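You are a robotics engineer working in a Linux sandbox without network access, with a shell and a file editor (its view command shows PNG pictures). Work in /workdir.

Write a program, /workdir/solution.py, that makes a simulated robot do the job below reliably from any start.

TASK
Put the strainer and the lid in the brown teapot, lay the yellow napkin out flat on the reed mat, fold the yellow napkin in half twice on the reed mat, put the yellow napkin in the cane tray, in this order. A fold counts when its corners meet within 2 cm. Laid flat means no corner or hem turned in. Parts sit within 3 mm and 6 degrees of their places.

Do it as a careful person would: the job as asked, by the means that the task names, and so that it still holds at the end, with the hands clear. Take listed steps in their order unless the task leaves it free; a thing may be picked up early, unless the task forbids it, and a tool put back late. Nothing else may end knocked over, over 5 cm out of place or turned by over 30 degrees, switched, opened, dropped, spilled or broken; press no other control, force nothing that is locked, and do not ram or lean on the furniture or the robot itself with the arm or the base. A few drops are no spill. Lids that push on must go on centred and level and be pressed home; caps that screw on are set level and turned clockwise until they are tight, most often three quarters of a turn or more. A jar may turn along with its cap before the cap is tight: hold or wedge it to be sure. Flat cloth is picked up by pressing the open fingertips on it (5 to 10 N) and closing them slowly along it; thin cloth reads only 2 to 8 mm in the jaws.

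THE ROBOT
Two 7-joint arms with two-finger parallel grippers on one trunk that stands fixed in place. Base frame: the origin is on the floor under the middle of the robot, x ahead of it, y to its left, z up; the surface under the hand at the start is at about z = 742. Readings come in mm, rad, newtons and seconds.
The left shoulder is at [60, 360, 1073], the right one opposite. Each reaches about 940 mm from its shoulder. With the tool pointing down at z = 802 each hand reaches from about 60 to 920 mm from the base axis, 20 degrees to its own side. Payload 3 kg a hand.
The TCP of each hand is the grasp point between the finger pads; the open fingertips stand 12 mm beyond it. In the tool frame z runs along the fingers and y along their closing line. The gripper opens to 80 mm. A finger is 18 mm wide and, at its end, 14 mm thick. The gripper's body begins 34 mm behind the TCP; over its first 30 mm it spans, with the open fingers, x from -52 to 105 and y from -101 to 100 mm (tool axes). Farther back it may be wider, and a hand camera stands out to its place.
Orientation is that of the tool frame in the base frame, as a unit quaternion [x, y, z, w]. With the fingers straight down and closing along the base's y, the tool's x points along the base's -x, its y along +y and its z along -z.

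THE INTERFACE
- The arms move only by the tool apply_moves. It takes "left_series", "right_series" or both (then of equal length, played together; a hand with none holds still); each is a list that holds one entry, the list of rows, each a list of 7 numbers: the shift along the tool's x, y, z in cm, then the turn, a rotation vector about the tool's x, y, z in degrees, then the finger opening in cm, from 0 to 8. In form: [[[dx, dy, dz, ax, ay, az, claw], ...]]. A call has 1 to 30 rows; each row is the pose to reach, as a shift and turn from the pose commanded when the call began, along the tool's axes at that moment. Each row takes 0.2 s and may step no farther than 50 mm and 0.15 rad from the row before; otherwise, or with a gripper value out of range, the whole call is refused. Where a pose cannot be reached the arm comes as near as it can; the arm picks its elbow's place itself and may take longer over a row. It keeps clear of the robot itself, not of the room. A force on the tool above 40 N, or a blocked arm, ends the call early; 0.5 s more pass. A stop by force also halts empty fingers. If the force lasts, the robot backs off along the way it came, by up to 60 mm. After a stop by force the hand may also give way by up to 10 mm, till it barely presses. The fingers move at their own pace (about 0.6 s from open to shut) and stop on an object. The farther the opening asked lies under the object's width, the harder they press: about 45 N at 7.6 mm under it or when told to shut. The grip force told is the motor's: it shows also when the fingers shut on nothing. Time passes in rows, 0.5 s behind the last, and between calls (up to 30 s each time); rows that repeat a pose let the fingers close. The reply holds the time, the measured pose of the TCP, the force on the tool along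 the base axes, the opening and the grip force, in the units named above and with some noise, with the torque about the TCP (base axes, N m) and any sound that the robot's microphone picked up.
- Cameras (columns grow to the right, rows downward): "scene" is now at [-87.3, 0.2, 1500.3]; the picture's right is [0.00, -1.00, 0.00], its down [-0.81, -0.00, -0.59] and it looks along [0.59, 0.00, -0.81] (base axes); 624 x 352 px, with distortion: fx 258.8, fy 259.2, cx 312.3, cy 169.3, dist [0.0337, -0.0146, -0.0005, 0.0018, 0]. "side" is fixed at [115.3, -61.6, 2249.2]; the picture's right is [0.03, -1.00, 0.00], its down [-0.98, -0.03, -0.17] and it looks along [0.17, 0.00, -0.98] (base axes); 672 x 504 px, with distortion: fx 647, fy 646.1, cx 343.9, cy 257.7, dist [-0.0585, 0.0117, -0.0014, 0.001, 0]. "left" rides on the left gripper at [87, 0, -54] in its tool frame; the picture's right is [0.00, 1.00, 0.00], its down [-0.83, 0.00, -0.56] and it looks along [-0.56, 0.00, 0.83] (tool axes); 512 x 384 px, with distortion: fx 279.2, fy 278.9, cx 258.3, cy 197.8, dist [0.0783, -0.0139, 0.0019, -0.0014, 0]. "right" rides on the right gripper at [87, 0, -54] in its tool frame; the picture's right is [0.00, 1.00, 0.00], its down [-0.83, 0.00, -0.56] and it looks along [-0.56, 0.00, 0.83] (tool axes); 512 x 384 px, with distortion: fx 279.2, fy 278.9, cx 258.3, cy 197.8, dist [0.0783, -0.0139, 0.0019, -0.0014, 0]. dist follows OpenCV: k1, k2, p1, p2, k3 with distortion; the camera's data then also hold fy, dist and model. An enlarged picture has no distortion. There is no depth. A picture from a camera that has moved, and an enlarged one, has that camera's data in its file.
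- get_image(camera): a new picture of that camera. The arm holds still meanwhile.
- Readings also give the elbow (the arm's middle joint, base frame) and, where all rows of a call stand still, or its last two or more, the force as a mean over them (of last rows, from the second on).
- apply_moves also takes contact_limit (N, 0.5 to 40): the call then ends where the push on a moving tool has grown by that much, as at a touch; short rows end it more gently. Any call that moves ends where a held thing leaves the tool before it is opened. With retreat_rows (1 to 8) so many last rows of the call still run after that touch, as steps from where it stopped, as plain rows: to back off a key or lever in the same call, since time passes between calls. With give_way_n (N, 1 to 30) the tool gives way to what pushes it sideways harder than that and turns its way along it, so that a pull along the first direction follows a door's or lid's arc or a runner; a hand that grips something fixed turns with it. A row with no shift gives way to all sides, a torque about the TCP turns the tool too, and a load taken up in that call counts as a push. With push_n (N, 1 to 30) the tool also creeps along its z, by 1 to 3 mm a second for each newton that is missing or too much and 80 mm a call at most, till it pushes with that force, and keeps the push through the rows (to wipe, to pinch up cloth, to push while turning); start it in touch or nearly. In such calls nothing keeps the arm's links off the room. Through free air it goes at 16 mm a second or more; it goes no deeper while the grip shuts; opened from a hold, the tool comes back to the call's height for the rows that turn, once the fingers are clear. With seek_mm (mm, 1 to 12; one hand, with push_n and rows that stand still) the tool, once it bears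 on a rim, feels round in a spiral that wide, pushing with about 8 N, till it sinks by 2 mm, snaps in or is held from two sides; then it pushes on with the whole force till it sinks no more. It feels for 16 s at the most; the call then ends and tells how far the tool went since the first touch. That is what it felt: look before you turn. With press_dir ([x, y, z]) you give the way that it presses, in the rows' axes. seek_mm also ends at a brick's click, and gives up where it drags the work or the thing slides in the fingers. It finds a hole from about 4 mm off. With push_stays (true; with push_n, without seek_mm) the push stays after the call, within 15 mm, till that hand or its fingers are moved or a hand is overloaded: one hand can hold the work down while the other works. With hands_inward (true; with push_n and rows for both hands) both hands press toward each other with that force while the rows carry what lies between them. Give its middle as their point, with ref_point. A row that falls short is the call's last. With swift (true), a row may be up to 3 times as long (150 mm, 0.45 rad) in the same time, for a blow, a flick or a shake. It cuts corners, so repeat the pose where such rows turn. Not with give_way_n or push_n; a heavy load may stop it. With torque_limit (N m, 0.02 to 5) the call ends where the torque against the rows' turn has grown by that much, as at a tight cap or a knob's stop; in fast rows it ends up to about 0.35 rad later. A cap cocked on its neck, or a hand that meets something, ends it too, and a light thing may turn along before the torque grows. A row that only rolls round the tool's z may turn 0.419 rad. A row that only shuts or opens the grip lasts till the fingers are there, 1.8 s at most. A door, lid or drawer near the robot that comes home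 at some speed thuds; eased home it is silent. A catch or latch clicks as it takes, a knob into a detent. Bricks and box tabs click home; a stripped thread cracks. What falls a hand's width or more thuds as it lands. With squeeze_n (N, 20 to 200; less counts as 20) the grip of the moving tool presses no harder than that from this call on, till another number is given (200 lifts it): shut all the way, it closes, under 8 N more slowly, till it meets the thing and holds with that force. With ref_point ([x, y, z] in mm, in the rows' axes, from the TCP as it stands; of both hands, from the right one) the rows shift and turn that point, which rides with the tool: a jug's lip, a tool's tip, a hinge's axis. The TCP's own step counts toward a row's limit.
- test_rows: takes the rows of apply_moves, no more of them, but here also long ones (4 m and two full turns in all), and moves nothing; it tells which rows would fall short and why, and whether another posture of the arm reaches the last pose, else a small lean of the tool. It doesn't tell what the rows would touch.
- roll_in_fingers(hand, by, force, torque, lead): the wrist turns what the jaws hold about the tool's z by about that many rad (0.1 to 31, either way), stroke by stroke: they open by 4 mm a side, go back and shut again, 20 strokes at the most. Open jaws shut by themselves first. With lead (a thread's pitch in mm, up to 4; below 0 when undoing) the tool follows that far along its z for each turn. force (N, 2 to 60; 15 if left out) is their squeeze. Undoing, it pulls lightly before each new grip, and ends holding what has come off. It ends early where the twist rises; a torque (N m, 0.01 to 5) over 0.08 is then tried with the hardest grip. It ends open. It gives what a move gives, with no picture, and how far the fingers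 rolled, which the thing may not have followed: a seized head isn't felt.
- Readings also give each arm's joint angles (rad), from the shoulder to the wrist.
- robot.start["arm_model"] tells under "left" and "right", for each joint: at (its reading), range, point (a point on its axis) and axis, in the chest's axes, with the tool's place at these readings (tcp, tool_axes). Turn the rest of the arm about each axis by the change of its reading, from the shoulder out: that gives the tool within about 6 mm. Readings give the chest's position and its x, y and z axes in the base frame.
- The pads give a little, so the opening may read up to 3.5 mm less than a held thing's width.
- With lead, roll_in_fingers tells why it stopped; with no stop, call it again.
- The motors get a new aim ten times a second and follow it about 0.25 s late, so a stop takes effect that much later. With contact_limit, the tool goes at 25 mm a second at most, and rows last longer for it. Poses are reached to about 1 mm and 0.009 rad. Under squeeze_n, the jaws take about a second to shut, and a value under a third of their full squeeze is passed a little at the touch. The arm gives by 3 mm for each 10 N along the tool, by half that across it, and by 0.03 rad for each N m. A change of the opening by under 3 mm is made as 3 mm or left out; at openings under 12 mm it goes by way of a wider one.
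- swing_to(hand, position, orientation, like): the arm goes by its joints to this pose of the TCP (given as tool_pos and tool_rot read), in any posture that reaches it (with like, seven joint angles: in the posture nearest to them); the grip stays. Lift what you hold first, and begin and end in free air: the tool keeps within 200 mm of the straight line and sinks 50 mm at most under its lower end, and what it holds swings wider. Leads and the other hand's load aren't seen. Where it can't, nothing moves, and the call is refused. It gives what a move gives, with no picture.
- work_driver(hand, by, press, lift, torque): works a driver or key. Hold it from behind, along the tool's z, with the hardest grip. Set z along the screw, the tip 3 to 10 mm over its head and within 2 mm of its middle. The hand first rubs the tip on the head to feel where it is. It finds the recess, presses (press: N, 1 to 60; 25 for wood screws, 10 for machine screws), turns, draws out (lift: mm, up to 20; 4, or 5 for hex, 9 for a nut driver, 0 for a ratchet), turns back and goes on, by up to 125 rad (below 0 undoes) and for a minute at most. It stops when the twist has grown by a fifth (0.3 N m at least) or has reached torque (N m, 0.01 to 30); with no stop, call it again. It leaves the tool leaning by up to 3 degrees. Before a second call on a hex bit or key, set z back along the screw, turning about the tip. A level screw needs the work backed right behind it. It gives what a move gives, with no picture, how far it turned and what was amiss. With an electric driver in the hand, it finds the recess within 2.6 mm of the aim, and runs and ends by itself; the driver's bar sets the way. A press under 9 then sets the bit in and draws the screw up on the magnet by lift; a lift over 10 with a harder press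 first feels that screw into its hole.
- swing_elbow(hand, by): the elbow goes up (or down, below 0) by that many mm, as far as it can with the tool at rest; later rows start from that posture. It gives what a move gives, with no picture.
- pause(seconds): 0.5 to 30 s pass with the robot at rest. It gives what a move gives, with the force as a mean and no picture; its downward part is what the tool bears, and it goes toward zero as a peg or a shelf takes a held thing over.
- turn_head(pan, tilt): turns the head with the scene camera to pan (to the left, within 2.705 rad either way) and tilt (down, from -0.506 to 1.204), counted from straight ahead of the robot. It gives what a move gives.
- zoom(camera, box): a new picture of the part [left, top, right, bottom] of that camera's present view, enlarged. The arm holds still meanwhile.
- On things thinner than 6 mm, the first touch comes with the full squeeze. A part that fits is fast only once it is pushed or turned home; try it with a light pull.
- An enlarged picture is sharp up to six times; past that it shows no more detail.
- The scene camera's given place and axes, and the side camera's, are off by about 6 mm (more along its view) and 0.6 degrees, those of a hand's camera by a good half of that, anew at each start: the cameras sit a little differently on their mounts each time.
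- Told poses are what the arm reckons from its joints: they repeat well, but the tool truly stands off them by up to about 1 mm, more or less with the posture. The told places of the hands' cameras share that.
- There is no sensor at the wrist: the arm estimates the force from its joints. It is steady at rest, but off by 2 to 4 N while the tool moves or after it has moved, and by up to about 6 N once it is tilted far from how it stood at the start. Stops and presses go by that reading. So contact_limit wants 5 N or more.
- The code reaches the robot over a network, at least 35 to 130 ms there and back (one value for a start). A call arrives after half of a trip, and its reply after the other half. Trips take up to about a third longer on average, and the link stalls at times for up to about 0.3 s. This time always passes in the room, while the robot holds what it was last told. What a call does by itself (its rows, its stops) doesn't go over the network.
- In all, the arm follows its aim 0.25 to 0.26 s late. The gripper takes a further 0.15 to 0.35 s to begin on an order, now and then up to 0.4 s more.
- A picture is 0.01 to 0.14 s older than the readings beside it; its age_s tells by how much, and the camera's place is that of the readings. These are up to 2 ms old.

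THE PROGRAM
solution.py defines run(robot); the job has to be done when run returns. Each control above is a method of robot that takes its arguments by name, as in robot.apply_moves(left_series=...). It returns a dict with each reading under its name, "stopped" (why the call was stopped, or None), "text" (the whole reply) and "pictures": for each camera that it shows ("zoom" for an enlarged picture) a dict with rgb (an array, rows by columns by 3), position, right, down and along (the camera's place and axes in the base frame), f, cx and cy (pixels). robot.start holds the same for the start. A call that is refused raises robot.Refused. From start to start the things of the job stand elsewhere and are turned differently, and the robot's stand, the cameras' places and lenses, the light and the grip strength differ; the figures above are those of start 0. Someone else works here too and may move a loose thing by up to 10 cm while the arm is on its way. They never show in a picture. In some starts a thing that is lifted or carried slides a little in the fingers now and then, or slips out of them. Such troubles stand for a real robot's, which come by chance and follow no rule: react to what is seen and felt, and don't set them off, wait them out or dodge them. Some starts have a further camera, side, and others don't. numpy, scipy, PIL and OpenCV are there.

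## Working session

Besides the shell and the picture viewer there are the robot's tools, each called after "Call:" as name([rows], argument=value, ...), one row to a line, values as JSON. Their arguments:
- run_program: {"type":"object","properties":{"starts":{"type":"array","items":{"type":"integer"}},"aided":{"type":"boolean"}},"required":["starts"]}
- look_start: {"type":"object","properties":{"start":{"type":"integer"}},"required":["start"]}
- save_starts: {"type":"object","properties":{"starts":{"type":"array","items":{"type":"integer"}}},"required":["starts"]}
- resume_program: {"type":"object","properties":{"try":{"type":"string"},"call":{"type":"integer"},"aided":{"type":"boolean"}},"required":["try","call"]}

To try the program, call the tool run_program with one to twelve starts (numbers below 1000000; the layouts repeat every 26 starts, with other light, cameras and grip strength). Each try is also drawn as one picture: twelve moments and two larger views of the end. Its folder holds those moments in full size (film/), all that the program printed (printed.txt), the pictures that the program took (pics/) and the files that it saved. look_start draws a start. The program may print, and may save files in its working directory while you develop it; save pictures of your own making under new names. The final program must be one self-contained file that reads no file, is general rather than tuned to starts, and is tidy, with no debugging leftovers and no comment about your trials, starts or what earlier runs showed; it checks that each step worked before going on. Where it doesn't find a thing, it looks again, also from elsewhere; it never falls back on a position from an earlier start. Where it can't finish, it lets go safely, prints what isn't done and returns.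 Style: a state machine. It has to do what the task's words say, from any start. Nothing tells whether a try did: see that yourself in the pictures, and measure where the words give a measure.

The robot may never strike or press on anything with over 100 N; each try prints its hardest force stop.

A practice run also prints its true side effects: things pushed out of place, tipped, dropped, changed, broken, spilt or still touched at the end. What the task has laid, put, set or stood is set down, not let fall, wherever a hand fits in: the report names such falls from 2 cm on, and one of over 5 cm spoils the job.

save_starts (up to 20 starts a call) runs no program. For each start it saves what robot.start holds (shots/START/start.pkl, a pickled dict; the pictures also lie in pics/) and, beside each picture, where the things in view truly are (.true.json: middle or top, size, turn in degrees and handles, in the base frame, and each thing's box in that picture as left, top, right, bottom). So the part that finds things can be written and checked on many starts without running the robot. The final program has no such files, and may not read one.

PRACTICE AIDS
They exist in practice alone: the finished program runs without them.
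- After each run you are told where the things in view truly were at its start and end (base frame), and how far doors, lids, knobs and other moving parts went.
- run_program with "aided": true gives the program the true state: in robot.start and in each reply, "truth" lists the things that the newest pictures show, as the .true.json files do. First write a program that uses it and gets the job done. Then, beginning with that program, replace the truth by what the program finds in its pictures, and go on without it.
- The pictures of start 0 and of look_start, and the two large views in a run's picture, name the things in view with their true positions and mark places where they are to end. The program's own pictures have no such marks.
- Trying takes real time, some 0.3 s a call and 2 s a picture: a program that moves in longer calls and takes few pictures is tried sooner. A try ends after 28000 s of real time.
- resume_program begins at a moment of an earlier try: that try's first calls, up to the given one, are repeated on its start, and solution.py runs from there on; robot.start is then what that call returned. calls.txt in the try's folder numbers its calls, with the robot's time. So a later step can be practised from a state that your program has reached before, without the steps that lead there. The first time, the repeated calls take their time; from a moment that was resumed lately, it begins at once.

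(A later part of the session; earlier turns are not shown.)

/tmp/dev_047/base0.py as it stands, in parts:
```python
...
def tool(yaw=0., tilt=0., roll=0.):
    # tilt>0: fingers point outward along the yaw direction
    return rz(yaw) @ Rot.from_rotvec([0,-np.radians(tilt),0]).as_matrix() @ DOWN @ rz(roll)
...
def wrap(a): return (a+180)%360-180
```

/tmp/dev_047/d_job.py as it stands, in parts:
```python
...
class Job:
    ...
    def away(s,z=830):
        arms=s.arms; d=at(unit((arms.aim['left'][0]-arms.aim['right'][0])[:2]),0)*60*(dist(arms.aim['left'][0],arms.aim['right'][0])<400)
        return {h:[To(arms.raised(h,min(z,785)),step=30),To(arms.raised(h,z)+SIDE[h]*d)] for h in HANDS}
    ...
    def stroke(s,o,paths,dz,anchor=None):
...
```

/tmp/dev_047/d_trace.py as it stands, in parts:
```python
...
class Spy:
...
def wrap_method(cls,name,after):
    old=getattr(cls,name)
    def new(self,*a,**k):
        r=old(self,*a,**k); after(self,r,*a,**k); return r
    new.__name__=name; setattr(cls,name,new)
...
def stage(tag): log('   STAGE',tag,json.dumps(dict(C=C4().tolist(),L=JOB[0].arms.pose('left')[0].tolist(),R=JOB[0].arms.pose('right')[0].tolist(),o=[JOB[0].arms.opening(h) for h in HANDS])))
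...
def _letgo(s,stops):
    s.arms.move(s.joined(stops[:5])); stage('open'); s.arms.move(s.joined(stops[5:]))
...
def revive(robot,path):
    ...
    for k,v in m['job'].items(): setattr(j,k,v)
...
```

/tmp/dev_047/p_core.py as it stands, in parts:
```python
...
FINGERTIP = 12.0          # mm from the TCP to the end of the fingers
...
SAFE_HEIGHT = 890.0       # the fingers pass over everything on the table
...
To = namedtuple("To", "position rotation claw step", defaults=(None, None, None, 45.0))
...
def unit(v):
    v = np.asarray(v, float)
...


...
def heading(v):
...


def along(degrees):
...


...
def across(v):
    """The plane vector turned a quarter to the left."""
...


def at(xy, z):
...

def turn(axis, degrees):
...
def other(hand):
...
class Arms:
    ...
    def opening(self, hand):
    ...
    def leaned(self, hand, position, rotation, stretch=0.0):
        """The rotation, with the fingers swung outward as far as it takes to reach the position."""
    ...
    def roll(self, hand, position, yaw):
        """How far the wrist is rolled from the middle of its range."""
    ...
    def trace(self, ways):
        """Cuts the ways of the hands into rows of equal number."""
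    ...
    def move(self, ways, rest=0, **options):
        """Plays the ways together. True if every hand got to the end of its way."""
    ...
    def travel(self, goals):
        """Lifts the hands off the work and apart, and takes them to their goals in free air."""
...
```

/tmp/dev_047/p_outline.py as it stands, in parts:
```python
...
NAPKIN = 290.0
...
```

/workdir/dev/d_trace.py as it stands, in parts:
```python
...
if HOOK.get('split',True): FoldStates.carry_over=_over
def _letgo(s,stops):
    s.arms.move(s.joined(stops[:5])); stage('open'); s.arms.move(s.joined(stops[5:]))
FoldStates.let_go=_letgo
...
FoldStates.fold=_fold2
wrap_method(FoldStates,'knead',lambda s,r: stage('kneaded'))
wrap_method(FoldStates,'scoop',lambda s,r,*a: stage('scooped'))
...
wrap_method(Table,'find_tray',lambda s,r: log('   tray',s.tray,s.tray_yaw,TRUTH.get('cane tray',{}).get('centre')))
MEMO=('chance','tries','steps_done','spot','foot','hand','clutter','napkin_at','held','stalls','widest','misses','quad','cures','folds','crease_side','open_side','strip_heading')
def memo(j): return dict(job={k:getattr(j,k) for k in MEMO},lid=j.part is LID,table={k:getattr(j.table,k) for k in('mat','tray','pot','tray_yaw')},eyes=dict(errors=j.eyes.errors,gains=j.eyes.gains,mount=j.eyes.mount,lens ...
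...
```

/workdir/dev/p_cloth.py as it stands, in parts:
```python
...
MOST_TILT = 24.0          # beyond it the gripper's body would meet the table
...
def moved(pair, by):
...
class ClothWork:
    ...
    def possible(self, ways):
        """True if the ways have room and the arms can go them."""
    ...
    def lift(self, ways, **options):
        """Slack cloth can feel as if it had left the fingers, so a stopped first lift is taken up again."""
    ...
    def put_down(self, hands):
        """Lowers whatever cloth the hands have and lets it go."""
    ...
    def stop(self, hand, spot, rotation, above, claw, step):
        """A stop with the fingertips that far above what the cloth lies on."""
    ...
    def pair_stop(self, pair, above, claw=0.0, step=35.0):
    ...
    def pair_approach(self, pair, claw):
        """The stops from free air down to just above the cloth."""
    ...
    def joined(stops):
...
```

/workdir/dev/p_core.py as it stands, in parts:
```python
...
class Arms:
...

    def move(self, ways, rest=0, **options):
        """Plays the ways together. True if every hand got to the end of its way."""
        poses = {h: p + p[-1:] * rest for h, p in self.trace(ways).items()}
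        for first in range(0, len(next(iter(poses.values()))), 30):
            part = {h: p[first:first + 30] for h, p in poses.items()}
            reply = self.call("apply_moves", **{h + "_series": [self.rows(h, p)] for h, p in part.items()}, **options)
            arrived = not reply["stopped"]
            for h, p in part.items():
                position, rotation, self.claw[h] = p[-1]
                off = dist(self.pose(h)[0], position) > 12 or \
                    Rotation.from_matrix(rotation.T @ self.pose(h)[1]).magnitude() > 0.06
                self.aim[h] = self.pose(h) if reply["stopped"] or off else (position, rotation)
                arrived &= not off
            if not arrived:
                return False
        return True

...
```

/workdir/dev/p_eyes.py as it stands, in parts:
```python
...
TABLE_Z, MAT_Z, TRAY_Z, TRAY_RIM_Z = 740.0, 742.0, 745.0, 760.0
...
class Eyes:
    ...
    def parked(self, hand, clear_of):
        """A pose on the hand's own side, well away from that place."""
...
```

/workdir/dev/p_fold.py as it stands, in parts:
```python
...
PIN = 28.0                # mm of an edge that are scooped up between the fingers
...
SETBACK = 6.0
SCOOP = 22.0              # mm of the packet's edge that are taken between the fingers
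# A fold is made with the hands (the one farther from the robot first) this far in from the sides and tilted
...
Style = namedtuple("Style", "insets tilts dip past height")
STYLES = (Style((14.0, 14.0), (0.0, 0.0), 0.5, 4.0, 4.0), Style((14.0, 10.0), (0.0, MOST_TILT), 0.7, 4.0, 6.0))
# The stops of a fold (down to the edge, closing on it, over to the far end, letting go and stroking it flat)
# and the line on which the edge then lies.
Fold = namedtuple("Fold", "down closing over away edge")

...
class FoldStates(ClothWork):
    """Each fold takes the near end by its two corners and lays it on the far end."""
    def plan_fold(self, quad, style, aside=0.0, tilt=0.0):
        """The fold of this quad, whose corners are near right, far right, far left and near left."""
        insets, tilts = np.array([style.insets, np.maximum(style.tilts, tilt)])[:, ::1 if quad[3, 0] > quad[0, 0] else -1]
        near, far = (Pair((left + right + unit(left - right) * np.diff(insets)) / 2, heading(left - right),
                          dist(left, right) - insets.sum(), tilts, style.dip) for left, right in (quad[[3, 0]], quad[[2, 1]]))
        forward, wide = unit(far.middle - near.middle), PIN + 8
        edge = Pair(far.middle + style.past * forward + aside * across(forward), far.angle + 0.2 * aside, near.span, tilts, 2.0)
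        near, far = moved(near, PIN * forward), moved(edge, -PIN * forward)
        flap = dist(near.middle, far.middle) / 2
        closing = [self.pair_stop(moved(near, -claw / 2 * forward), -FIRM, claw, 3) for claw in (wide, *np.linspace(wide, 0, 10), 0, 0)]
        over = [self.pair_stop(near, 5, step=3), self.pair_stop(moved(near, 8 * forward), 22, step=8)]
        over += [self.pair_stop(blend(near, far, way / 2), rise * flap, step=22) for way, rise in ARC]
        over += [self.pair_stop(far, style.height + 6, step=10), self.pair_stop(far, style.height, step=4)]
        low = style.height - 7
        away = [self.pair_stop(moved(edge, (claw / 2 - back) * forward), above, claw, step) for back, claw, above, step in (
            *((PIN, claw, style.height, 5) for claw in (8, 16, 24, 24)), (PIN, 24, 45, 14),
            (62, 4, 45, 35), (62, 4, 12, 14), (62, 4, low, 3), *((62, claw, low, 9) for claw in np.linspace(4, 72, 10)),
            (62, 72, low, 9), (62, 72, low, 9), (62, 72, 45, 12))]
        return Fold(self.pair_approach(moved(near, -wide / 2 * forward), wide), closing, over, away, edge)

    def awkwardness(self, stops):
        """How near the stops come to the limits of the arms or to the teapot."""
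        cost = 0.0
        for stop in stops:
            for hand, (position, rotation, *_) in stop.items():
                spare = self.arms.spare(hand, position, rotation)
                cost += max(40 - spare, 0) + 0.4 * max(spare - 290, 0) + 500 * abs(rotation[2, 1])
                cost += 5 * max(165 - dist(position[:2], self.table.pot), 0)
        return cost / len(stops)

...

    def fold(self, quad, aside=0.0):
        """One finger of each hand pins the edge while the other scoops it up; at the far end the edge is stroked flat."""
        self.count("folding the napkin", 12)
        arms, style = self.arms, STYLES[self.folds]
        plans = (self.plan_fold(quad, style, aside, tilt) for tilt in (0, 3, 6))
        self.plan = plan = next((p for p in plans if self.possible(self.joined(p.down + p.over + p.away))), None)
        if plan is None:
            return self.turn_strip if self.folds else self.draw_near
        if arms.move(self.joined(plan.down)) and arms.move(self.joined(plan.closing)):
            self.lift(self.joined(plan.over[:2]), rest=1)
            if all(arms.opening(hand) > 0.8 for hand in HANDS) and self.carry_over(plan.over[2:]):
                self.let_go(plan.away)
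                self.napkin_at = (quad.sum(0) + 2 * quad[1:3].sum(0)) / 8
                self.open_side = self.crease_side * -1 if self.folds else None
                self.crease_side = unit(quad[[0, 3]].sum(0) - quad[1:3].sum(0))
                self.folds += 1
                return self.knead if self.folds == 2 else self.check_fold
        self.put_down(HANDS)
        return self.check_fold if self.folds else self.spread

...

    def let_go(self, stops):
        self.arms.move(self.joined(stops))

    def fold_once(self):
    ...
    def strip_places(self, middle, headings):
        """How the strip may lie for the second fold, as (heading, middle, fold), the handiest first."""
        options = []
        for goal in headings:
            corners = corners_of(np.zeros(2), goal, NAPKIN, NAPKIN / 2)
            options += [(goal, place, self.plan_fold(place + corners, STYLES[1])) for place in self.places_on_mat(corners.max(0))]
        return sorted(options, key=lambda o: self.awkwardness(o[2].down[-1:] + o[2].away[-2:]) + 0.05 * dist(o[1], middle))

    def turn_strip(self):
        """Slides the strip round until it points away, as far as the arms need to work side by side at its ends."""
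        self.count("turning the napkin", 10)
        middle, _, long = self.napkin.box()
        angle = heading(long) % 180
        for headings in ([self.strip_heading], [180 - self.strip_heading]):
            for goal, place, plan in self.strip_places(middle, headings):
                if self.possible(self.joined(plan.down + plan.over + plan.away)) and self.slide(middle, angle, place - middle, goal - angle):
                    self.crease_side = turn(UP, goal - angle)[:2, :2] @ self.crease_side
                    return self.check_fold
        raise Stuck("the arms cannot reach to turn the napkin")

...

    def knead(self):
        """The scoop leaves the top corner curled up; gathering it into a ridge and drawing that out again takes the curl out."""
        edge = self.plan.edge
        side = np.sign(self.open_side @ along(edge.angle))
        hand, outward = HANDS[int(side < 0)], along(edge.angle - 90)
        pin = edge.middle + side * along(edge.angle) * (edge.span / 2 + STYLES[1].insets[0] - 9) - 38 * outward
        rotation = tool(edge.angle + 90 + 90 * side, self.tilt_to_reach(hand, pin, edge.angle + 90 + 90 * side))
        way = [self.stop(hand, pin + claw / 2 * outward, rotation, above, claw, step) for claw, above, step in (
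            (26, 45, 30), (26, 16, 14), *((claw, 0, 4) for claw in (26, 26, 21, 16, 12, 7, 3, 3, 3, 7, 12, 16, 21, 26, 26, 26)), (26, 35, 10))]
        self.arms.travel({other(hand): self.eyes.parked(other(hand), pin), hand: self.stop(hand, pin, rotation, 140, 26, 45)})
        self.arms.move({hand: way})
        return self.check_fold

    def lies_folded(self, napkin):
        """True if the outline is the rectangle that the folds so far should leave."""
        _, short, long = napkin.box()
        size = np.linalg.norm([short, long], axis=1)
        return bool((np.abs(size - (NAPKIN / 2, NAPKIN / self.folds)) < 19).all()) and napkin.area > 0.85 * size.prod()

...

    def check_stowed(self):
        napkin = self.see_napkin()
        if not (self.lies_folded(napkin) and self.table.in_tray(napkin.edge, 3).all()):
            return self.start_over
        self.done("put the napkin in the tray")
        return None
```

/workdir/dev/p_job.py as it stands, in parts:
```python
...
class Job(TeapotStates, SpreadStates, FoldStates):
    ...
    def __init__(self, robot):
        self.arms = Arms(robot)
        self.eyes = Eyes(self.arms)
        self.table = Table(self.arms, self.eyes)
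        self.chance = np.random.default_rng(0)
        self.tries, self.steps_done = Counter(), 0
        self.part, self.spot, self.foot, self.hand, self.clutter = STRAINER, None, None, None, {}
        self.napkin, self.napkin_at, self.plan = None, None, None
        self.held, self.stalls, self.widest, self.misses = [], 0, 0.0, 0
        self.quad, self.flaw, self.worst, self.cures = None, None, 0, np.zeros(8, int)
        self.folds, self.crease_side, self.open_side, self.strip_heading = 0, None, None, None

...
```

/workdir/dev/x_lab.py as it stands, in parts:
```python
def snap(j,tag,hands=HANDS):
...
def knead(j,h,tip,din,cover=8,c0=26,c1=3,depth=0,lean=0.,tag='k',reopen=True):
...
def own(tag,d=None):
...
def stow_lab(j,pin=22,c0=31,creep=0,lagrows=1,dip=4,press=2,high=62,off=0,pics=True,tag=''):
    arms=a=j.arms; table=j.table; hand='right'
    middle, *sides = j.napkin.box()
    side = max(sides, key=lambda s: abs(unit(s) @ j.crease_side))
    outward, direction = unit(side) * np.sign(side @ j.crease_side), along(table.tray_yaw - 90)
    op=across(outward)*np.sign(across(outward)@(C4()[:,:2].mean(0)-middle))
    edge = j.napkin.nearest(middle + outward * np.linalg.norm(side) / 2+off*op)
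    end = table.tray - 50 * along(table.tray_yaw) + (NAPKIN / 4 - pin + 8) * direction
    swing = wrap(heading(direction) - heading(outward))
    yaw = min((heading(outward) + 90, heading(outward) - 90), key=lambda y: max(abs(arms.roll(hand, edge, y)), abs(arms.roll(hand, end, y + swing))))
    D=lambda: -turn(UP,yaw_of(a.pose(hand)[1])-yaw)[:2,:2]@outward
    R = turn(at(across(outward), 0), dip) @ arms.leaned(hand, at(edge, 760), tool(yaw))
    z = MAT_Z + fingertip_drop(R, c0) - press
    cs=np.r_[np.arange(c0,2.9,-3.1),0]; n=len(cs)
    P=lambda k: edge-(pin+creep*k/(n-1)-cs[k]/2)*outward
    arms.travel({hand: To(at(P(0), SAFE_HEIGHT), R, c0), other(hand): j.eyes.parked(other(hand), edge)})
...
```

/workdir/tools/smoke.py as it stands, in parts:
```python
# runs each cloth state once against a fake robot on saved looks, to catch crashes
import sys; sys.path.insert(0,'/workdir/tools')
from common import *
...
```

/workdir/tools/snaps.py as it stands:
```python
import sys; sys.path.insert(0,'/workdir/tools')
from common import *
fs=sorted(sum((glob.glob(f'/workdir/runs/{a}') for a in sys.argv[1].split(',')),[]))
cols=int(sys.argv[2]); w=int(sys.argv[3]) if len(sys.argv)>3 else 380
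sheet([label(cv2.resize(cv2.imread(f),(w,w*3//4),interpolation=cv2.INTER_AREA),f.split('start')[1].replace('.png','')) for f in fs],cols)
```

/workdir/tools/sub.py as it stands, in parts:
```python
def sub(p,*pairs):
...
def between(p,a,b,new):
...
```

View /tmp/m.png

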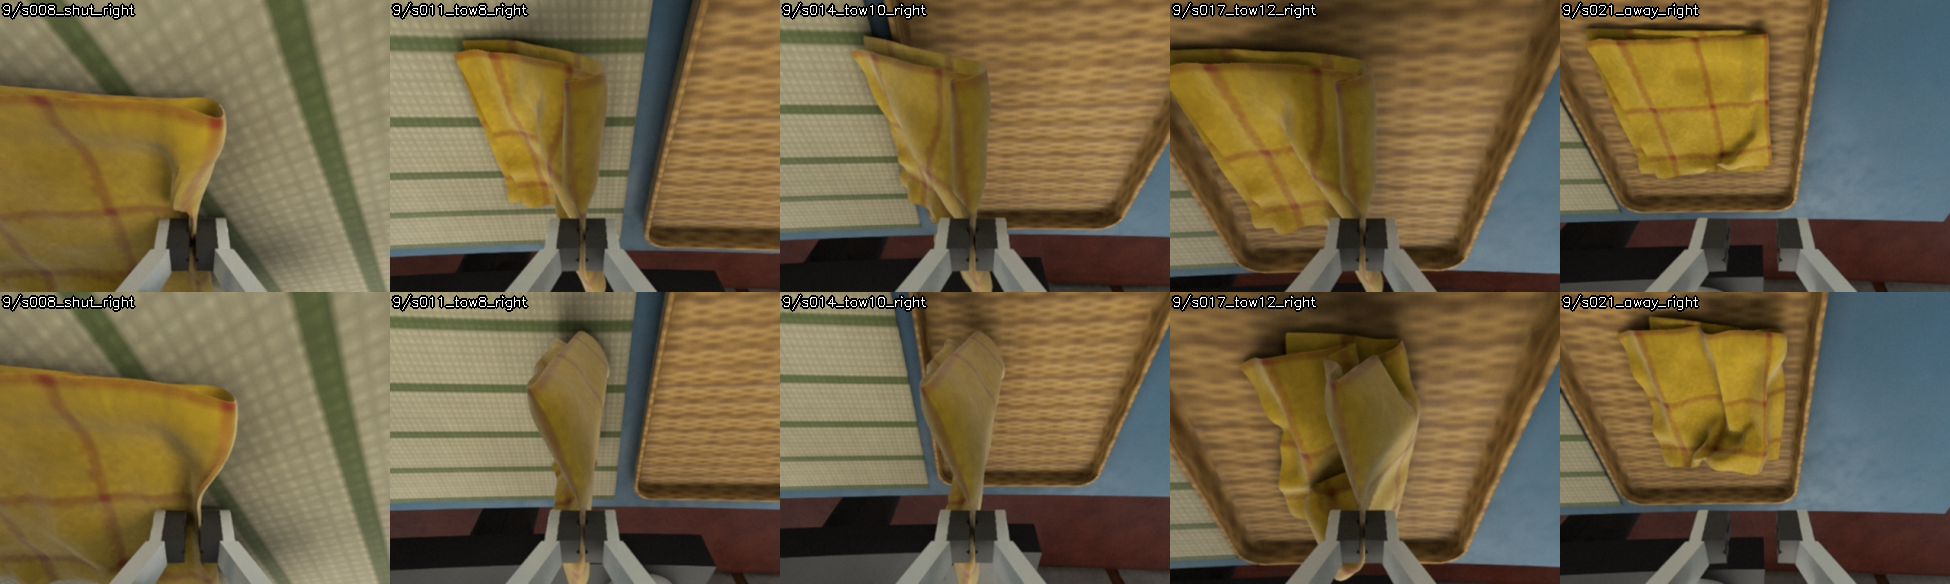

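```bash
cd /workdir/dev; cat > /tmp/e.py <<'EOF'
import sys; sys.path.insert(0,'/workdir/tools')
from sub import *
sub('p_core',
('''    def move(self, ways, rest=0, **options):
        """Plays the ways together. True if every hand got to the end of its way."""
        poses = {h: p + p[-1:] * rest for h, p in self.trace(ways).items()}
''','''    def move(self, ways, rest=0, lead=False, **options):
        """Plays the ways together. True if every hand got to the end of its way.

        The fingers answer later than the arm; with lead they get their orders a row early.
        """
        poses = {h: p + p[-1:] * rest for h, p in self.trace(ways).items()}
        if lead:
            poses = {h: [(*now[:2], then[2]) for now, then in zip(p, p[1:] + p[-1:])] for h, p in poses.items()}
'''))
sub('p_fold',
('''# The stops of a fold (down to the edge, closing on it, over to the far end, letting go and stroking it flat)
# and the line on which the edge then lies.
Fold = namedtuple("Fold", "down closing over away edge")''','''# The stops of a fold: down to the edge, closing on it, over to the far end, letting go and stroking it flat.
Fold = namedtuple("Fold", "down closing over opening stroke")'''),
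('Style((14.0, 10.0), (0.0, MOST_TILT), 0.7, 4.0, 6.0)','Style((14.0, 10.0), (0.0, MOST_TILT), 0.7, 3.0, 6.0)'),
('SCOOP = 22.0  ','TOW = 105.0               # the fingers tow the packet this high: its end still trails\nSCOOP = 22.0  '),
('for claw in (wide, *np.linspace(wide, 0, 10), 0, 0)]','for claw in (wide, *np.linspace(wide, 0, 12), 0)]'))
between('p_fold','        low = style.height - 7','    def awkwardness','''        opening, stroke = ([self.pair_stop(moved(edge, (claw / 2 - back) * forward), above, claw, step) for back, claw, above, step in stops]
                           for stops in ([(PIN, claw, style.height, 5) for claw in (0, 8, 16, 24, 24)]
                                         + [(PIN, 24, 45, 14), (64, 4, 45, 35), (64, 4, 12, 14), (64, 4, style.height - 7, 3)],
                                         [(64 - claw / 18, claw, style.height - 7, 9) for claw in np.linspace(4, 74, 16)] + [(60, 80, 45, 12)]))
        return Fold(self.pair_approach(moved(near, -wide / 2 * forward), wide), closing, over, opening, stroke)

''')
sub('p_fold',
('''        self.plan = plan = next((p for p in plans if self.possible(self.joined(p.down + p.over + p.away))), None)''',
 '''        plan = next(filter(self.can_fold, plans), None)'''),
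('''arms.move(self.joined(plan.closing)):''','''arms.move(self.joined(plan.closing), lead=True):'''),
('''                self.let_go(plan.away)''','''                self.let_go(plan)'''),
('''                self.open_side = self.crease_side * -1 if self.folds else None
''',''),
('return self.knead if self.folds == 2 else self.check_fold','return self.check_fold'),
('''    def let_go(self, stops):
        self.arms.move(self.joined(stops))
''','''    def let_go(self, plan):
        self.arms.move(self.joined(plan.opening), lead=True)
        self.arms.move(self.joined(plan.stroke), lead=True)
'''),
('''    def fold(self, quad, aside=0.0):''','''    def can_fold(self, plan):
        return self.possible(self.joined(plan.down + plan.over + plan.stroke[-2:]))

    def fold(self, quad, aside=0.0):'''),
('o[2].away[-2:]','o[2].stroke[-2:]'),
('self.possible(self.joined(plan.down + plan.over + plan.away)) and self.slide','self.can_fold(plan) and self.slide'))
between('p_fold','    def knead(self)','    def lies_folded','')
between('p_fold','        end = table.tray - 50','    def check_stowed','''        end = table.tray - 50 * along(table.tray_yaw) + (NAPKIN / 4 - SCOOP) * direction
        swing = wrap(heading(direction) - heading(outward))
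        yaw = min((heading(outward) + 90, heading(outward) - 90),
                  key=lambda y: max(abs(arms.roll(hand, edge, y)), abs(arms.roll(hand, end, y + swing))))
        if not self.scoop(hand, edge, outward, yaw):
            return self.check_fold
        knots = np.array([arms.aim[hand][0][:2], edge + 10 * outward + 30 * direction, end - 280 * direction, end - 220 * direction])
        way = []
        for share in np.linspace(0, 1, 9)[1:]:
            spot = np.array([1, 3, 3, 1]) * share ** np.arange(4) * (1 - share) ** np.arange(3, -1, -1) @ knots
            point = at(spot, MAT_Z + FINGERTIP + 40 + (TOW - 60) * share)
            way.append(To(point, arms.leaned(hand, point, tool(yaw + swing * min(1.4 * share, 1))), step=20))
        way += [To(at(end - back * direction, TRAY_Z + FINGERTIP + above), step=step) for back, above, step in (
            (165, TOW - 3, 20), (85, TOW - 3, 18), (45, 60, 15), (15, 28, 15), (0, 9, 8))]
        if not arms.move({hand: way}):
            self.put_down([hand])
            return self.check_fold
        end = end + 12 * direction
        arms.move({hand: [To(), To(at(end, arms.aim[hand][0][2]), claw=24.0, step=4), To(), To(at(end, TRAY_Z + 50), step=10),
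                          To(at(end, SAFE_HEIGHT), step=25)]})
        self.napkin_at = end - 55 * direction
        return self.check_stowed

    def scoop(self, hand, edge, outward, yaw):
        """One finger pins the packet down while the other sweeps its folded edge up against it.

        The pinning finger creeps inward, since the least move outward would draw the top layer along.
        """
        arms, rotation, wide = self.arms, turn(at(across(outward), 0), 4) @ tool(yaw), SCOOP + 9
        way = [self.stop(hand, edge - (SCOOP - claw / 2 + 0.2 * (wide - claw)) * outward, rotation, above, claw, step)
               for claw, above, step in ((wide, 135, 45), (wide, 28, 45), (wide, 8, 12),
                                         *((claw, -2, 3) for claw in (wide, *np.linspace(wide, 0, 11), 0)), (0, 28, 10))]
        arms.travel({hand: way[0], other(hand): self.eyes.parked(other(hand), edge)})
        if arms.move({hand: way[1:4]}) and arms.move({hand: way[4:-1]}, lead=True):
            self.lift({hand: way[-1:]}, rest=1)
            if arms.opening(hand) > 1:
                return True
        self.put_down([hand])
        return False

''')
sub('p_job',('self.crease_side, self.open_side, self.strip_heading = 0, None, None, None','self.crease_side, self.strip_heading = 0, None, None'))
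sub('d_trace',('''def _letgo(s,stops):
    s.arms.move(s.joined(stops[:5])); stage('open'); s.arms.move(s.joined(stops[5:]))''','''def _letgo(s,plan):
    s.arms.move(s.joined(plan.opening[:6]),lead=True); stage('open'); s.arms.move(s.joined(plan.opening[6:])); s.arms.move(s.joined(plan.stroke),lead=True)'''),
('''wrap_method(FoldStates,'knead',lambda s,r: stage('kneaded'))''','''wrap_method(FoldStates,'stow',lambda s,r: stage('stowed'))'''),
("'open_side',",""))
EOF
python3 /tmp/e.py; cat > /tmp/run_part.py <<'EOF'
def run(robot):
    j=revive(Spy(robot),'/workdir/runs/040_start9/memo0023_check_fold.pkl'); a=j.arms
    q=np.array([[397.7, 24.5], [656.6, -141.0], [727.1, -21.6], [478.8, 140.5]]); d=unit(q[1]-q[0]); P=[(0,1),(2,1),(3,1)]
    STATE[0]='fold_again'; HOOK['did']='fold_again'; FoldStates.carry_over=lambda s,st: s.arms.move(s.joined(st),rest=1)
    s=j.fold(q); own('folded',d); snap(j,'folded')
    s=s(); STATE[0]='stow'; s=s(); own('stowed',along(90)); snap(j,'stowed',['right'])
EOF
cat x_lab.py /tmp/run_part.py > x_exp.py; cd ..; tools/mk.sh 9999 x_exp.py; cat tools/stages.py; cat tools/smoke.py | head -30
```

```text
1843 ../solution.py
import sys,glob,re,json,numpy as np
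np.set_printoptions(precision=0,suppress=True,linewidth=220)
def folds(f):
    cur=None; var=''
    for l in open(f):
        if 'VARIANT' in l: var=l.split('VARIANT')[1].strip()
        if 'STATE fold_' in l: cur=dict(kind=l.split()[-1],var=var,st={})
        elif cur is not None and ' QUAD ' in l: cur['Q']=np.array(json.loads(l.split('QUAD')[1]))
        elif cur is not None and ' STAGE ' in l:
            m=re.search(r'STAGE (\S+) (.*)',l); cur['st'][m[1]]={k:np.array(v) for k,v in json.loads(m[2]).items()}
            if m[1]=='done':
                if 'grip' in cur['st']: yield cur
                cur=None
def i(v): return '('+','.join(f'{x:.0f}' for x in v)+')'
if __name__=='__main__':
  for kind in('fold_once','fold_again'):
    print(kind)
    for f in sorted(glob.glob(f'/workdir/runs/{sys.argv[1]}*/log.txt')):
        for c in folds(f):
            if c['kind']!=kind: continue
            Q=c['Q']; d=(Q[1:3].mean(0)-Q[[0,3]].mean(0)); d/=np.linalg.norm(d); s=np.array([-d[1],d[0]]); M=np.array([[*d,0],[*s,0],[0,0,1]])
            S=c['st']; C0=S['start']['C']; last=[k for k in S if k.startswith('arc')][-1]
            out=[f.split('start')[1].split('/')[0].rjust(3),'V'+c['var'],'o',str(S['grip']['o'].tolist())]
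            if kind=='fold_once':
                idx=[np.linalg.norm(C0[:,:2]-q,axis=1).argmin() for q in Q]
                out+=['len',i([np.linalg.norm(C0[idx[a]]-C0[idx[b]]) for a,b in((0,1),(3,2),(0,3),(1,2))])]
                for a,b,h in((0,1,'R'),(3,2,'L')):
                    a,b=idx[a],idx[b]
                    out+=['|',h,'tip',i(M@(S['grip']['C'][a]-S['grip'][h])),'drag',i((M@(S[last]['C'][b]-C0[b]))[:2]),'sw',i((M@(S['done']['C'][b]-S[last]['C'][b]))[:2]),'err',i(M@(S['done']['C'][a]-S['done']['C'][b]))]
            else:
                o=np.argsort(C0[:,:2]@d); src,dst=o[:2],o[2:]; h='R' if (C0[src,:2].mean(0)-Q.mean(0))@s<0 else 'L'
                out+=[h,'pre',i(M@(C0[src[0]]-C0[src[1]])),i(M@(C0[dst[0]]-C0[dst[1]])),'tips',*[i(M@(S['grip']['C'][a]-S['grip'][h])) for a in src],'drag',*[i((M@(S[last]['C'][b]-C0[b]))[:2]) for b in dst],'end',*[i(M@(S['done']['C'][a]-S['done']['C'][dst].mean(0))) for a in (*src,dst[0])]]
            print(*out)
# runs each cloth state once against a fake robot on saved looks, to catch crashes
import sys; sys.path.insert(0,'/workdir/tools')
from common import *
import os,time,traceback
from fake import Fake
ns={}; os.makedirs('/tmp/fk_start0',exist_ok=True); os.chdir('/tmp/fk_start0'); open('log.txt','w')
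exec(compile(open('/workdir/solution.py').read(),'solution.py','exec'),ns); Plan,Outline=ns['Plan'],ns['Outline']
for f in sum((sorted(glob.glob(f'/workdir/runs/{a}*napkin.pkl')) for a in sys.argv[2:]),[]):
    d=ld(ns,f); st=int(re.findall(r'start(\d+)',f)[0])%26; j=ns['Job'](ns['Spy'](Fake(st,[f]))); ns['JOB'][0]=j; t=j.table
    t.mat,t.tray,t.pot,t.tray_yaw=d['mat'],d['tray'],d['pot'],d['tray_yaw']; t.find_tray=lambda:None
    j.napkin=o=t.napkin_in(d['v'],d['c'],280); j.see_napkin=lambda:o; j.napkin_at=o.middle; j.crease_side=np.array([1.,0]); j.quad=o.lengthwise(); j.folds=1; out=[]
    for n in sys.argv[1].split(','):
        try: r=getattr(j,n)(); out.append(f'{n}>{r and r.__name__}')
        except ns['Stuck'] as e: out.append(f'{n}:{e}')
    print(f[14:],d['truth']['yellow napkin']['lies_open'],*out)
```

Call:
resume_program(try="040_start9", call=196, aided=true)

```text
start 9: the program ran to its end; ended at 456 s after 25 calls; force stops 0; side effects: none; picture: runs/052_start9/film.png
truly, at the start (base frame, mm): teapot strainer middle [791.0, 246.0, 768.0], turned -126.0 degrees; brown teapot lid middle [676.0, 387.0, 756.0], turned 84.0 degrees; yellow napkin middle [511.0, 308.0, 761.0], its own corners [[429.0, 308.0, 741.0], [483.0, 249.0, 741.0], [607.0, 260.0, 757.0], [477.0, 340.0, 777.0]], 23% lying open; reed mat top [565.0, -70.0, 742.0], turned 0.0 degrees; tea tray top [547.0, -420.0, 745.0], turned -90.0 degrees
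truly, at the end (base frame, mm): teapot strainer middle [670.0, -423.0, 808.0], turned -125.0 degrees; brown teapot lid middle [669.0, -424.0, 846.0], turned 84.0 degrees; yellow napkin middle [502.0, -413.0, 749.0], its own corners [[436.0, -334.0, 751.0], [438.0, -345.0, 748.0], [433.0, -353.0, 757.0], [436.0, -336.0, 752.0]], 26% lying open; reed mat top [565.0, -70.0, 742.0], turned 0.0 degrees; tea tray top [547.0, -420.0, 745.0], turned -90.0 degrees; cane tray middle [547.0, -420.0, 751.0], turned -90.0 degrees; brown teapot middle [670.0, -420.0, 785.0], turned -90.0 degrees
```

```bash
cd /workdir; grep -hE 'OWN|VARIANT|STOP|lift|NAPKIN|CRASH' runs/052*/log.txt | cut -c1-150;  python3 tools/snaps.py '052*/s0*.png' 3 600
```

```text
[5 402s 45]    lift True [(2.4, 10.2), (8.8, 12.2)] open 0.45 near 16 all 262 [[725, -22, 754], [717, -14, 745], [505, 116, 765], [505, 117, 781]]
[9 420s 139] OWN folded [13  2  5] [0 0 2] [-4  4 11] [14  4  5] 3D 18 xy 17 79.9
[14 427s 154] NAPKIN after fold_again area 27 box [153.8 156.1] flaws  open 0.26 near 10 all 18 [[734, -23, 747], [722, -18, 744], [721, -13, 753], [7
[21 443s 202]    lift True [(2.4, 24.9)] open 0.23 near 11 all 19 [[737, -27, 748], [726, -22, 745], [723, -16, 754], [738, -26, 748]]
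[24 456s 280] OWN stowed [11  2  9] [0 0 6] [-8  5 15] [ 9  2 10] 3D 20 xy 19 24.5
```

View /tmp/m.png

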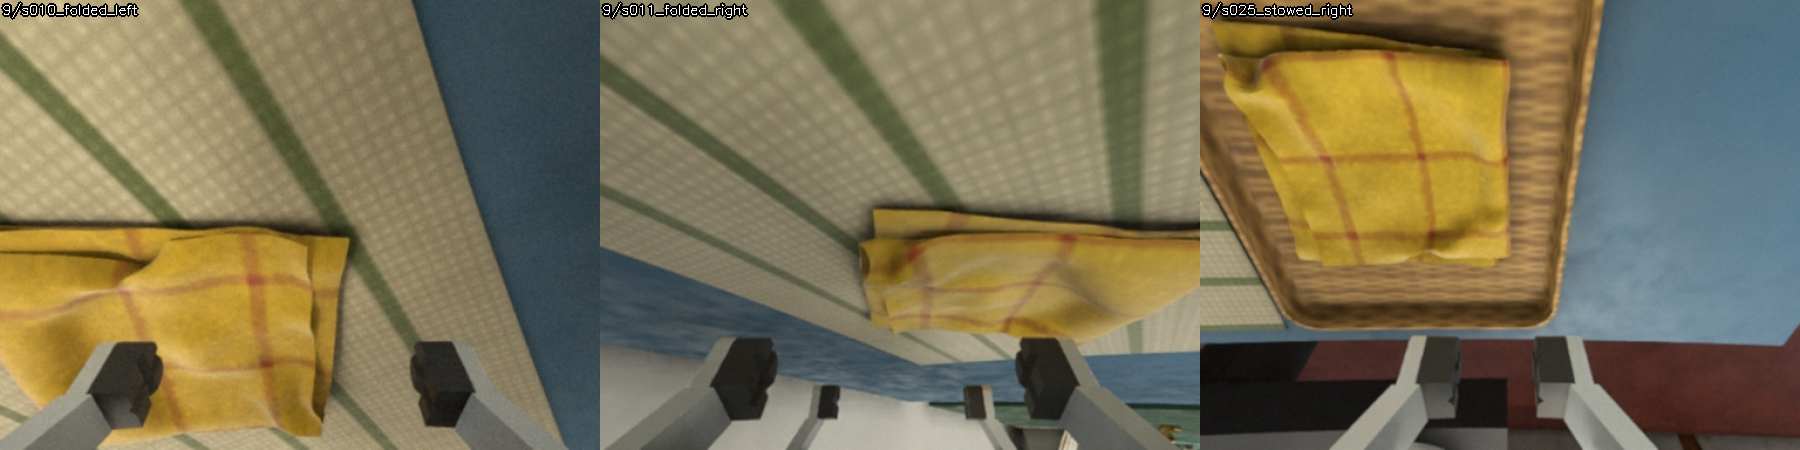

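```bash
cd /workdir; ls -d runs/*_start{103,91,94}; for r in $(ls -d runs/*_start{103,91} | tail -4); do echo == $r; grep -E 'STATE|NAPKIN|slide|STUCK' $r/log.txt | grep -vE 'STATE (spread|smooth|survey|find_part|pick|seat|check_seat)' | cut -c1-150 | sed -n '1,200p' | tail -22; done
```

```text
runs/034_start103
runs/034_start91
runs/034_start94
== runs/034_start103
[184 395s 1120]    slide False [ 649.2 -232.8] 85.16397925821452 [183.2   2.9]
[184 395s 1120] STATE turn_round
[187 406s 1148]    slide True [ 624.3 -230.7] 132.58198962910726 [-0.7  2.9] -85.16397925821452
[189 410s 1154] NAPKIN after turn_round area 95 box [289.8 296.6] flaws [21.6  2.6  7.5 -1.4 -1.9 47.3 -8.6 -7.3] open 0.91 near 256 all 382 [[466, -9
[189 410s 1154] STATE comb
[189 410s 1154] STATE turn_round
[192 419s 1178]    slide True [ 624.4 -227.9] 47.444582516735245 [-0.8  0. ] 85.11083496652951
[194 425s 1187] NAPKIN after turn_round area 96 box [292.5 295.4] flaws [-7.6 -8.1 22.1  3.   7.7 -3.6 -4.  -6.2] open 0.91 near 260 all 382 [[466, -3
[194 425s 1187] STATE comb
[194 425s 1187]    slide False [ 649.1 -232.5] 84.38734645468277 [185.5   2.2]
[194 425s 1187] STATE turn_round
[197 436s 1223]    slide True [ 624.3 -230. ] 132.19367322734138 [-0.7  2.2] -84.38734645468277
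[199 440s 1231] NAPKIN after turn_round area 95 box [291.5 296.8] flaws [20.4  2.7  8.4 -1.7 -1.5 -7.2 -7.  -6.3] open 0.91 near 258 all 382 [[471, -9
[199 440s 1231] STATE comb
[202 448s 1253]    slide True [ 602.  -229.7] 94.46451812291428 [-104.5   -0.1]
[203 450s 1257] STATE centre
[205 455s 1268]    slide True [ 606.9 -221.3] 94.4645181229143 [101.2  -0. ]
[207 459s 1274] NAPKIN after comb0 area 96 box [294.6 294.8] flaws [29.9  2.3  8.  -1.1  0.7 -8.1 -8.3 -8.3] open 0.91 near 255 all 385 [[464, -96, 74
[207 459s 1274] STATE iron
[213 473s 1300] NAPKIN after iron0 area 97 box [294.  299.9] flaws [39.1  2.3  8.2 -1.3  0.  -8.2 -8.2 -9.4] open 0.93 near 260 all 384 [[464, -100, 7
[213 473s 1300] STATE comb
[216 481s 1313]    slide True [ 595.1 -236.9] 93.2077435796005 [-109.3    7.6]
== runs/034_start91
[210 406s 1199] NAPKIN after comb3 area 91 box [296.1 298.5] flaws [ 2.4 29.6 -9.4 43.7  7.5 -8.  -5.7 -5.3] open 0.86 near 266 all 405 [[757, -375, 7
[210 406s 1199] STATE centre
[212 413s 1212]    slide True [ 684.1 -216.6] 95.6909414939914 [21.7 -3. ]
[214 417s 1219] NAPKIN after centre area 93 box [297.1 298.8] flaws [ 3.2 -8.4 -7.9 40.4  9.3 -7.4 -5.9 -6.6] open 0.88 near 267 all 407 [[770, -375, 
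[214 417s 1219] STATE iron
[218 419s 1236] NAPKIN after iron3 area 92 box [297.2 298.7] flaws [ 3.5 -8.5 -8.5 39.3  9.5 -7.9 -5.2 -6.5] open 0.88 near 267 all 407 [[770, -375, 7
[218 419s 1236] STATE comb
[218 419s 1236]    slide False [ 636.9 -226.1] 95.7920494988847 [187.8   0.8]
[218 419s 1236] STATE turn_round
[221 428s 1271]    slide True [ 612.  -228.6] 47.89602474944235 [11.6  0.8] 84.2079505011153
[223 434s 1281] NAPKIN after turn_round area 82 box [291.2 296.3] flaws  open 0.78 near 267 all 377 [[830, -191, 744], [699, -364, 755], [481, -334, 7
[223 434s 1281] STATE choose_hanging
[224 434s 1282] STATE lay
[235 460s 1378] NAPKIN after lay area 99 box [294.6 294.7] flaws [ 5.6 -8.7 13.3 -8.1 11.4 -8.2 -5.9 -6.9] open 0.93 near 267 all 368 [[740, -329, 743
[235 460s 1378] STATE comb
[235 460s 1378]    slide False [ 647.1 -215.4] 90.14633046591057 [163.9 -12.3]
[235 460s 1378] STATE turn_round
[238 470s 1400]    slide True [ 622.1 -215.5] 135.0731652329553 [  1.5 -12.3] -90.14633046591057
[241 477s 1408] NAPKIN after turn_round area 91 box [281.6 298.9] flaws [12.3 -7.  10.4 -8.1 -4.7 -7.2  5.1 -2.6] open 0.87 near 261 all 357 [[560, -3
[241 477s 1408] STATE comb
[241 477s 1408] STATE turn_round
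[244 489s 1433]    slide True [ 599.1 -230.7] 150.7628003655337 [24.5  2.9] -121.52560073106741
```

```bash
cd /workdir; cat dev/p_teapot.py; cut -c1-220 $(ls -d runs/*_start94 | tail -1)/log.txt | head -40
```

```text
# ---------------------------------------------------------------- the strainer and the lid

class TeapotStates:
    """The left hand fetches a part to the mat, the right hand seats it in the teapot."""

    LOW_CARRY = 16.0

    def find_part(self):
        self.count("finding the " + self.part.name, 10)
        for place in self.table.places(self.spot):
            view = self.eyes.view(self.eyes.go_over(at(place, MAT_Z)))
            self.spot = find_round(view, self.part.look, place, 330, self.table.floor, self.table.pot)
            if self.spot is not None:
                self.note_clutter(view, place)
                return self.pick_part
        raise Stuck(f"the {self.part.name} was not found standing on the table")

    def note_clutter(self, view, place):
        """Notes what a carried part has to keep clear of, as (point, room, height)."""
        napkin = self.table.napkin_in(view, place, 380, 2.0)
        lid = find_round(view, LID.look, place, 330, self.table.floor, self.table.pot) if self.part is STRAINER else None
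        if napkin.found:
            self.napkin_at = napkin.middle
            self.clutter["napkin"] = [(point, 45.0, 65.0) for point in napkin.edge[::15]]
        if lid is not None:
            self.clutter["lid"] = [(lid[:2], 85.0, LID.height)]

    def lift_over(self, points):
        """How high a part has to be carried along these points."""
        heights = [height for things in self.clutter.values() for point, room, height in things
                   if np.linalg.norm(points - point, axis=1).min() < room]
        return self.LOW_CARRY + max(heights + [TRAY_RIM_Z - TABLE_Z] * int(self.table.in_tray(points, 35).any()), default=0.0)

    def grasp_point(self, spot, rotation):
        return spot + (self.part.grip - 6) * UP - 6 * rotation[:, 2] + 6 * rotation[2, 0] * rotation[:, 0]

    def choose_hand(self):
        """The right hand, held as the teapot needs it, if it reaches the part so; else the left."""
        rotation = self.arms.leaned("right", at(self.table.pot, 840), tool(90))
        if self.arms.spare("right", self.grasp_point(self.spot, rotation), rotation) > 0:
            return "right", rotation
        bearing = self.arms.bearing("left", self.spot)
        options = [tool(bearing)] + [tool(bearing - 180, -tilt) for tilt in range(4, 49, 2)]
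        return "left", next((r for r in options if self.arms.spare("left", self.grasp_point(self.spot, r), r) > -6), options[-1])

    def pick_part(self):
        self.count("gripping the " + self.part.name, 14)
        arms, part = self.arms, self.part
        self.hand, rotation = hand, _ = self.choose_hand()
        hover, back = self.grasp_point(self.spot, rotation) - 75 * rotation[:, 2], -rotation[:, 2]
        above = at(hover, max(hover[2], SAFE_HEIGHT))
        arms.travel({hand: To(above, arms.leaned(hand, above, rotation), part.claw),
                     other(hand): self.eyes.parked(other(hand), self.spot)})
        arms.move({hand: [To(hover, rotation)]}, rest=1)
        seen = self.see_part(hand, 75)
        if seen is None:
            return self.find_part
        moved, self.spot = dist(seen, self.spot), seen
        if moved > 25:
            return self.pick_part
        grasp = self.grasp_point(seen, rotation)
        grasp += at(unit(back[:2]), 0) * np.clip(-arms.spare(hand, grasp, rotation) - 18, 0, 14)
        arms.move({hand: [To(grasp + 30 * back, step=25)]})
        arrived = arms.move({hand: [To(grasp, step=5)]}, contact_limit=7)
        still = self.see_part(hand, 45, least=0.26)
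        if arrived and still is not None and dist(still, seen) < 8:
            offset = seen - arms.pose(hand)[0]
            self.foot = offset - rotation[:, 1] * (offset @ rotation[:, 1])
            arms.move({hand: [To(claw=0.0), To()]}, squeeze_n=25)
            if self.holds_part():
                return self.seat_part if hand == "right" else self.set_part_on_mat
        self.let_part_go()
        return self.pick_part

    def on_pot(self, spot):
        return dist(spot[:2], self.table.pot) < 30

    def see_part(self, hand, half, **options):
        view = self.eyes.close_up(hand, self.spot + self.part.look.height * UP, half)
        if self.on_pot(self.spot):
            return self.lid_on_pot(view)
        return find_round(view, self.part.look, self.spot, half, self.table.floor, self.table.pot, **options)

    def lid_on_pot(self, view):
        """The foot of the lid on the teapot, by its knob or else by its rim."""
        found = (find_round(view, look, self.table.pot, 25, lambda _: LID.seat, least=least) for look, least in ((KNOB, 0.6), (SEATED_LID, 0.35)))
        return next((foot for foot in found if foot is not None), None)

    def holds_part(self):
        return abs(self.arms.opening(self.hand) - self.part.width) < 3

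    def let_part_go(self):
        position, rotation = self.arms.aim[self.hand]
        self.arms.move({self.hand: [To(claw=self.part.claw), To(), To(position - 70 * rotation[:, 2], step=25)]}, squeeze_n=200)

    def carry(self, *feet, step=28.0, **options):
        """Takes the part's foot through these points. True if it is still in the fingers."""
        self.arms.move({self.hand: [To(foot - self.foot, step=step) for foot in feet]}, **options)
        self.spot = self.arms.pose(self.hand)[0] + self.foot
        return self.holds_part()

    def part_slipped(self):
        self.arms.move({self.hand: [To(self.arms.shifted(self.hand, 50 * UP), step=25)]}, squeeze_n=200)
        return self.check_seat if dist(self.spot[:2], self.table.pot) < 90 else self.find_part

    def set_part_on_mat(self):
        """Puts the part down where both hands reach it."""
        def way(goal):
            return np.linspace(start[:2], goal, 25)

        start = self.spot
        goals = [self.table.mat + (x, y) for x in range(-150, 151, 30) for y in range(-60, 151, 30)]
        goal = min(goals, key=lambda g: dist(g, (590, -20)) + 3 * self.lift_over(way(g)) + 30 * self.lift_over(g[None]))
        height = TABLE_Z + self.lift_over(way(goal))
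        if not (self.carry(at(start[:2] + 5 * unit(goal - start[:2]), height), step=12)
                and self.carry(at(goal, height), at(goal, MAT_Z + 13))
                and self.carry(at(goal, MAT_Z - 5), step=4, contact_limit=5)):
            return self.part_slipped
        self.let_part_go()
        self.spot = at(goal, MAT_Z)
        return self.pick_part

    def seat_part(self):
        """Carries the part low to the teapot, looks at its mouth, and lowers the part until it bears."""
        part, table = self.part, self.table
        start, over = self.spot, (825.0 if part is STRAINER else STRAINER.seat + STRAINER.height) + 20
        gate = table.pot + unit(start[:2] - table.pot) * min(210, dist(start[:2], table.pot))
        low = max(TABLE_Z + self.lift_over(np.linspace(start[:2], gate, 25)), start[2] + self.LOW_CARRY)
        if not (self.carry(at(start, low), step=12) and self.carry(at(gate, low), at(gate, over))):
            return self.part_slipped
        for _ in range(2):
            if not self.carry(at(table.pot + (0, 50), over), rest=1):
                return self.part_slipped
            pot = table.pot_in(self.eyes.close_up("right", at(table.pot, over - 22), 60), table.pot, 60)
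            if pot is None:
                break
            table.pot = pot
            if not self.carry(at(pot, over - 2), step=20):
                return self.part_slipped
            self.arms.settle("right")
            aim = self.arms.aim["right"][0] + self.foot
            if not self.carry(at(aim, part.seat - 6), step=5, contact_limit=6):
                return self.part_slipped
            if -4 < self.spot[2] - part.seat < (20 if part is STRAINER else 4.5):
                self.let_part_go()
                return self.check_seat
            if not self.carry(at(aim, over), step=12):
                return self.part_slipped
        return self.put_part_back if self.carry(at(table.pot + (0, 210), over)) else self.part_slipped

    def put_part_back(self):
        following = self.set_part_on_mat()
        self.table.find_tray()
        return following

    def check_seat(self):
        table = self.table
        view = self.eyes.close_up(self.eyes.go_over(at(table.pot, 840), "right", 90, 170), at(table.pot, 840), 70)
        ring = find_round(view, STRAINER.look, table.pot, 70, lambda _: STRAINER.seat)
        if self.part is STRAINER and ring is not None:
            table.pot, self.part = ring[:2], LID
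            self.spot = None
            self.clutter.pop("lid", None)
            self.done("put the strainer in the teapot")
            return self.find_part
        lid = self.lid_on_pot(view) if self.part is LID and ring is None else None
        if lid is None:
            return self.find_part
        if dist(lid[:2], table.pot) > 2.6:
            self.spot = lid
            return self.pick_part
        self.done("put the lid on the teapot")
        return self.spread
[0 0s 0] VARIANT 2
[0 0s 0] STATE survey
[9 14s 18]    mat [465.8 -70.4] [465.0, -70.0, 742.0] [-0.2  1.8  3.3  0.3 -0.1  0.1] [-0.6  2.7 -6.1 -0.   0.1 -0.1]
[11 18s 22]    pot [ 569.8 -422.9] [('rainer', [662.0, 177.0, 768.0], 0), ('ot lid', [601.0, 382.0, 756.0], 0), ('teapot', [570.0, -420.0, 785.0], 0)]
[11 18s 22]    tray [ 445.8 -420.4] 0 [447.0, -420.0, 751.0]
[11 18s 22] STATE find_part
[13 22s 27] STATE pick_part
[16 25s 31]    see [663.3 177.2 740. ] [('rainer', [662.0, 177.0, 768.0], 0)]
[18 28s 33]    moved {'contact_limit': 7} L[663.4 176.9 793.3] F[-0.1 -1.2 -0.7] o79.9
[19 28s 35]    see [664.  177.  740.7] [('rainer', [662.0, 177.0, 768.0], 0)]
[20 30s 37] STATE set_part_on_mat
[21 32s 39]    STOP stopped in row 2 (left hand): the held thing left the tool; the commanded pose is now the  [48.5, 79.9]
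[21 32s 39]    move False {'left': (0.0, 0.0)}
[21 32s 39] STATE part_slipped ('rainer', [658.0, 170.0, 770.0], 5) ('ot lid', [601.0, 382.0, 756.0], 0) ('teapot', [570.0, -420.0, 785.0], 0)
[22 33s 40] STATE find_part
[36 53s 69] STUCK the strainer was not found standing on the table
[37 56s 71] END 0 open 0.23 near 161 all 201 [[313, 250, 741], [328, 173, 741], [507, 198, 741], [406, 322, 761]]
```

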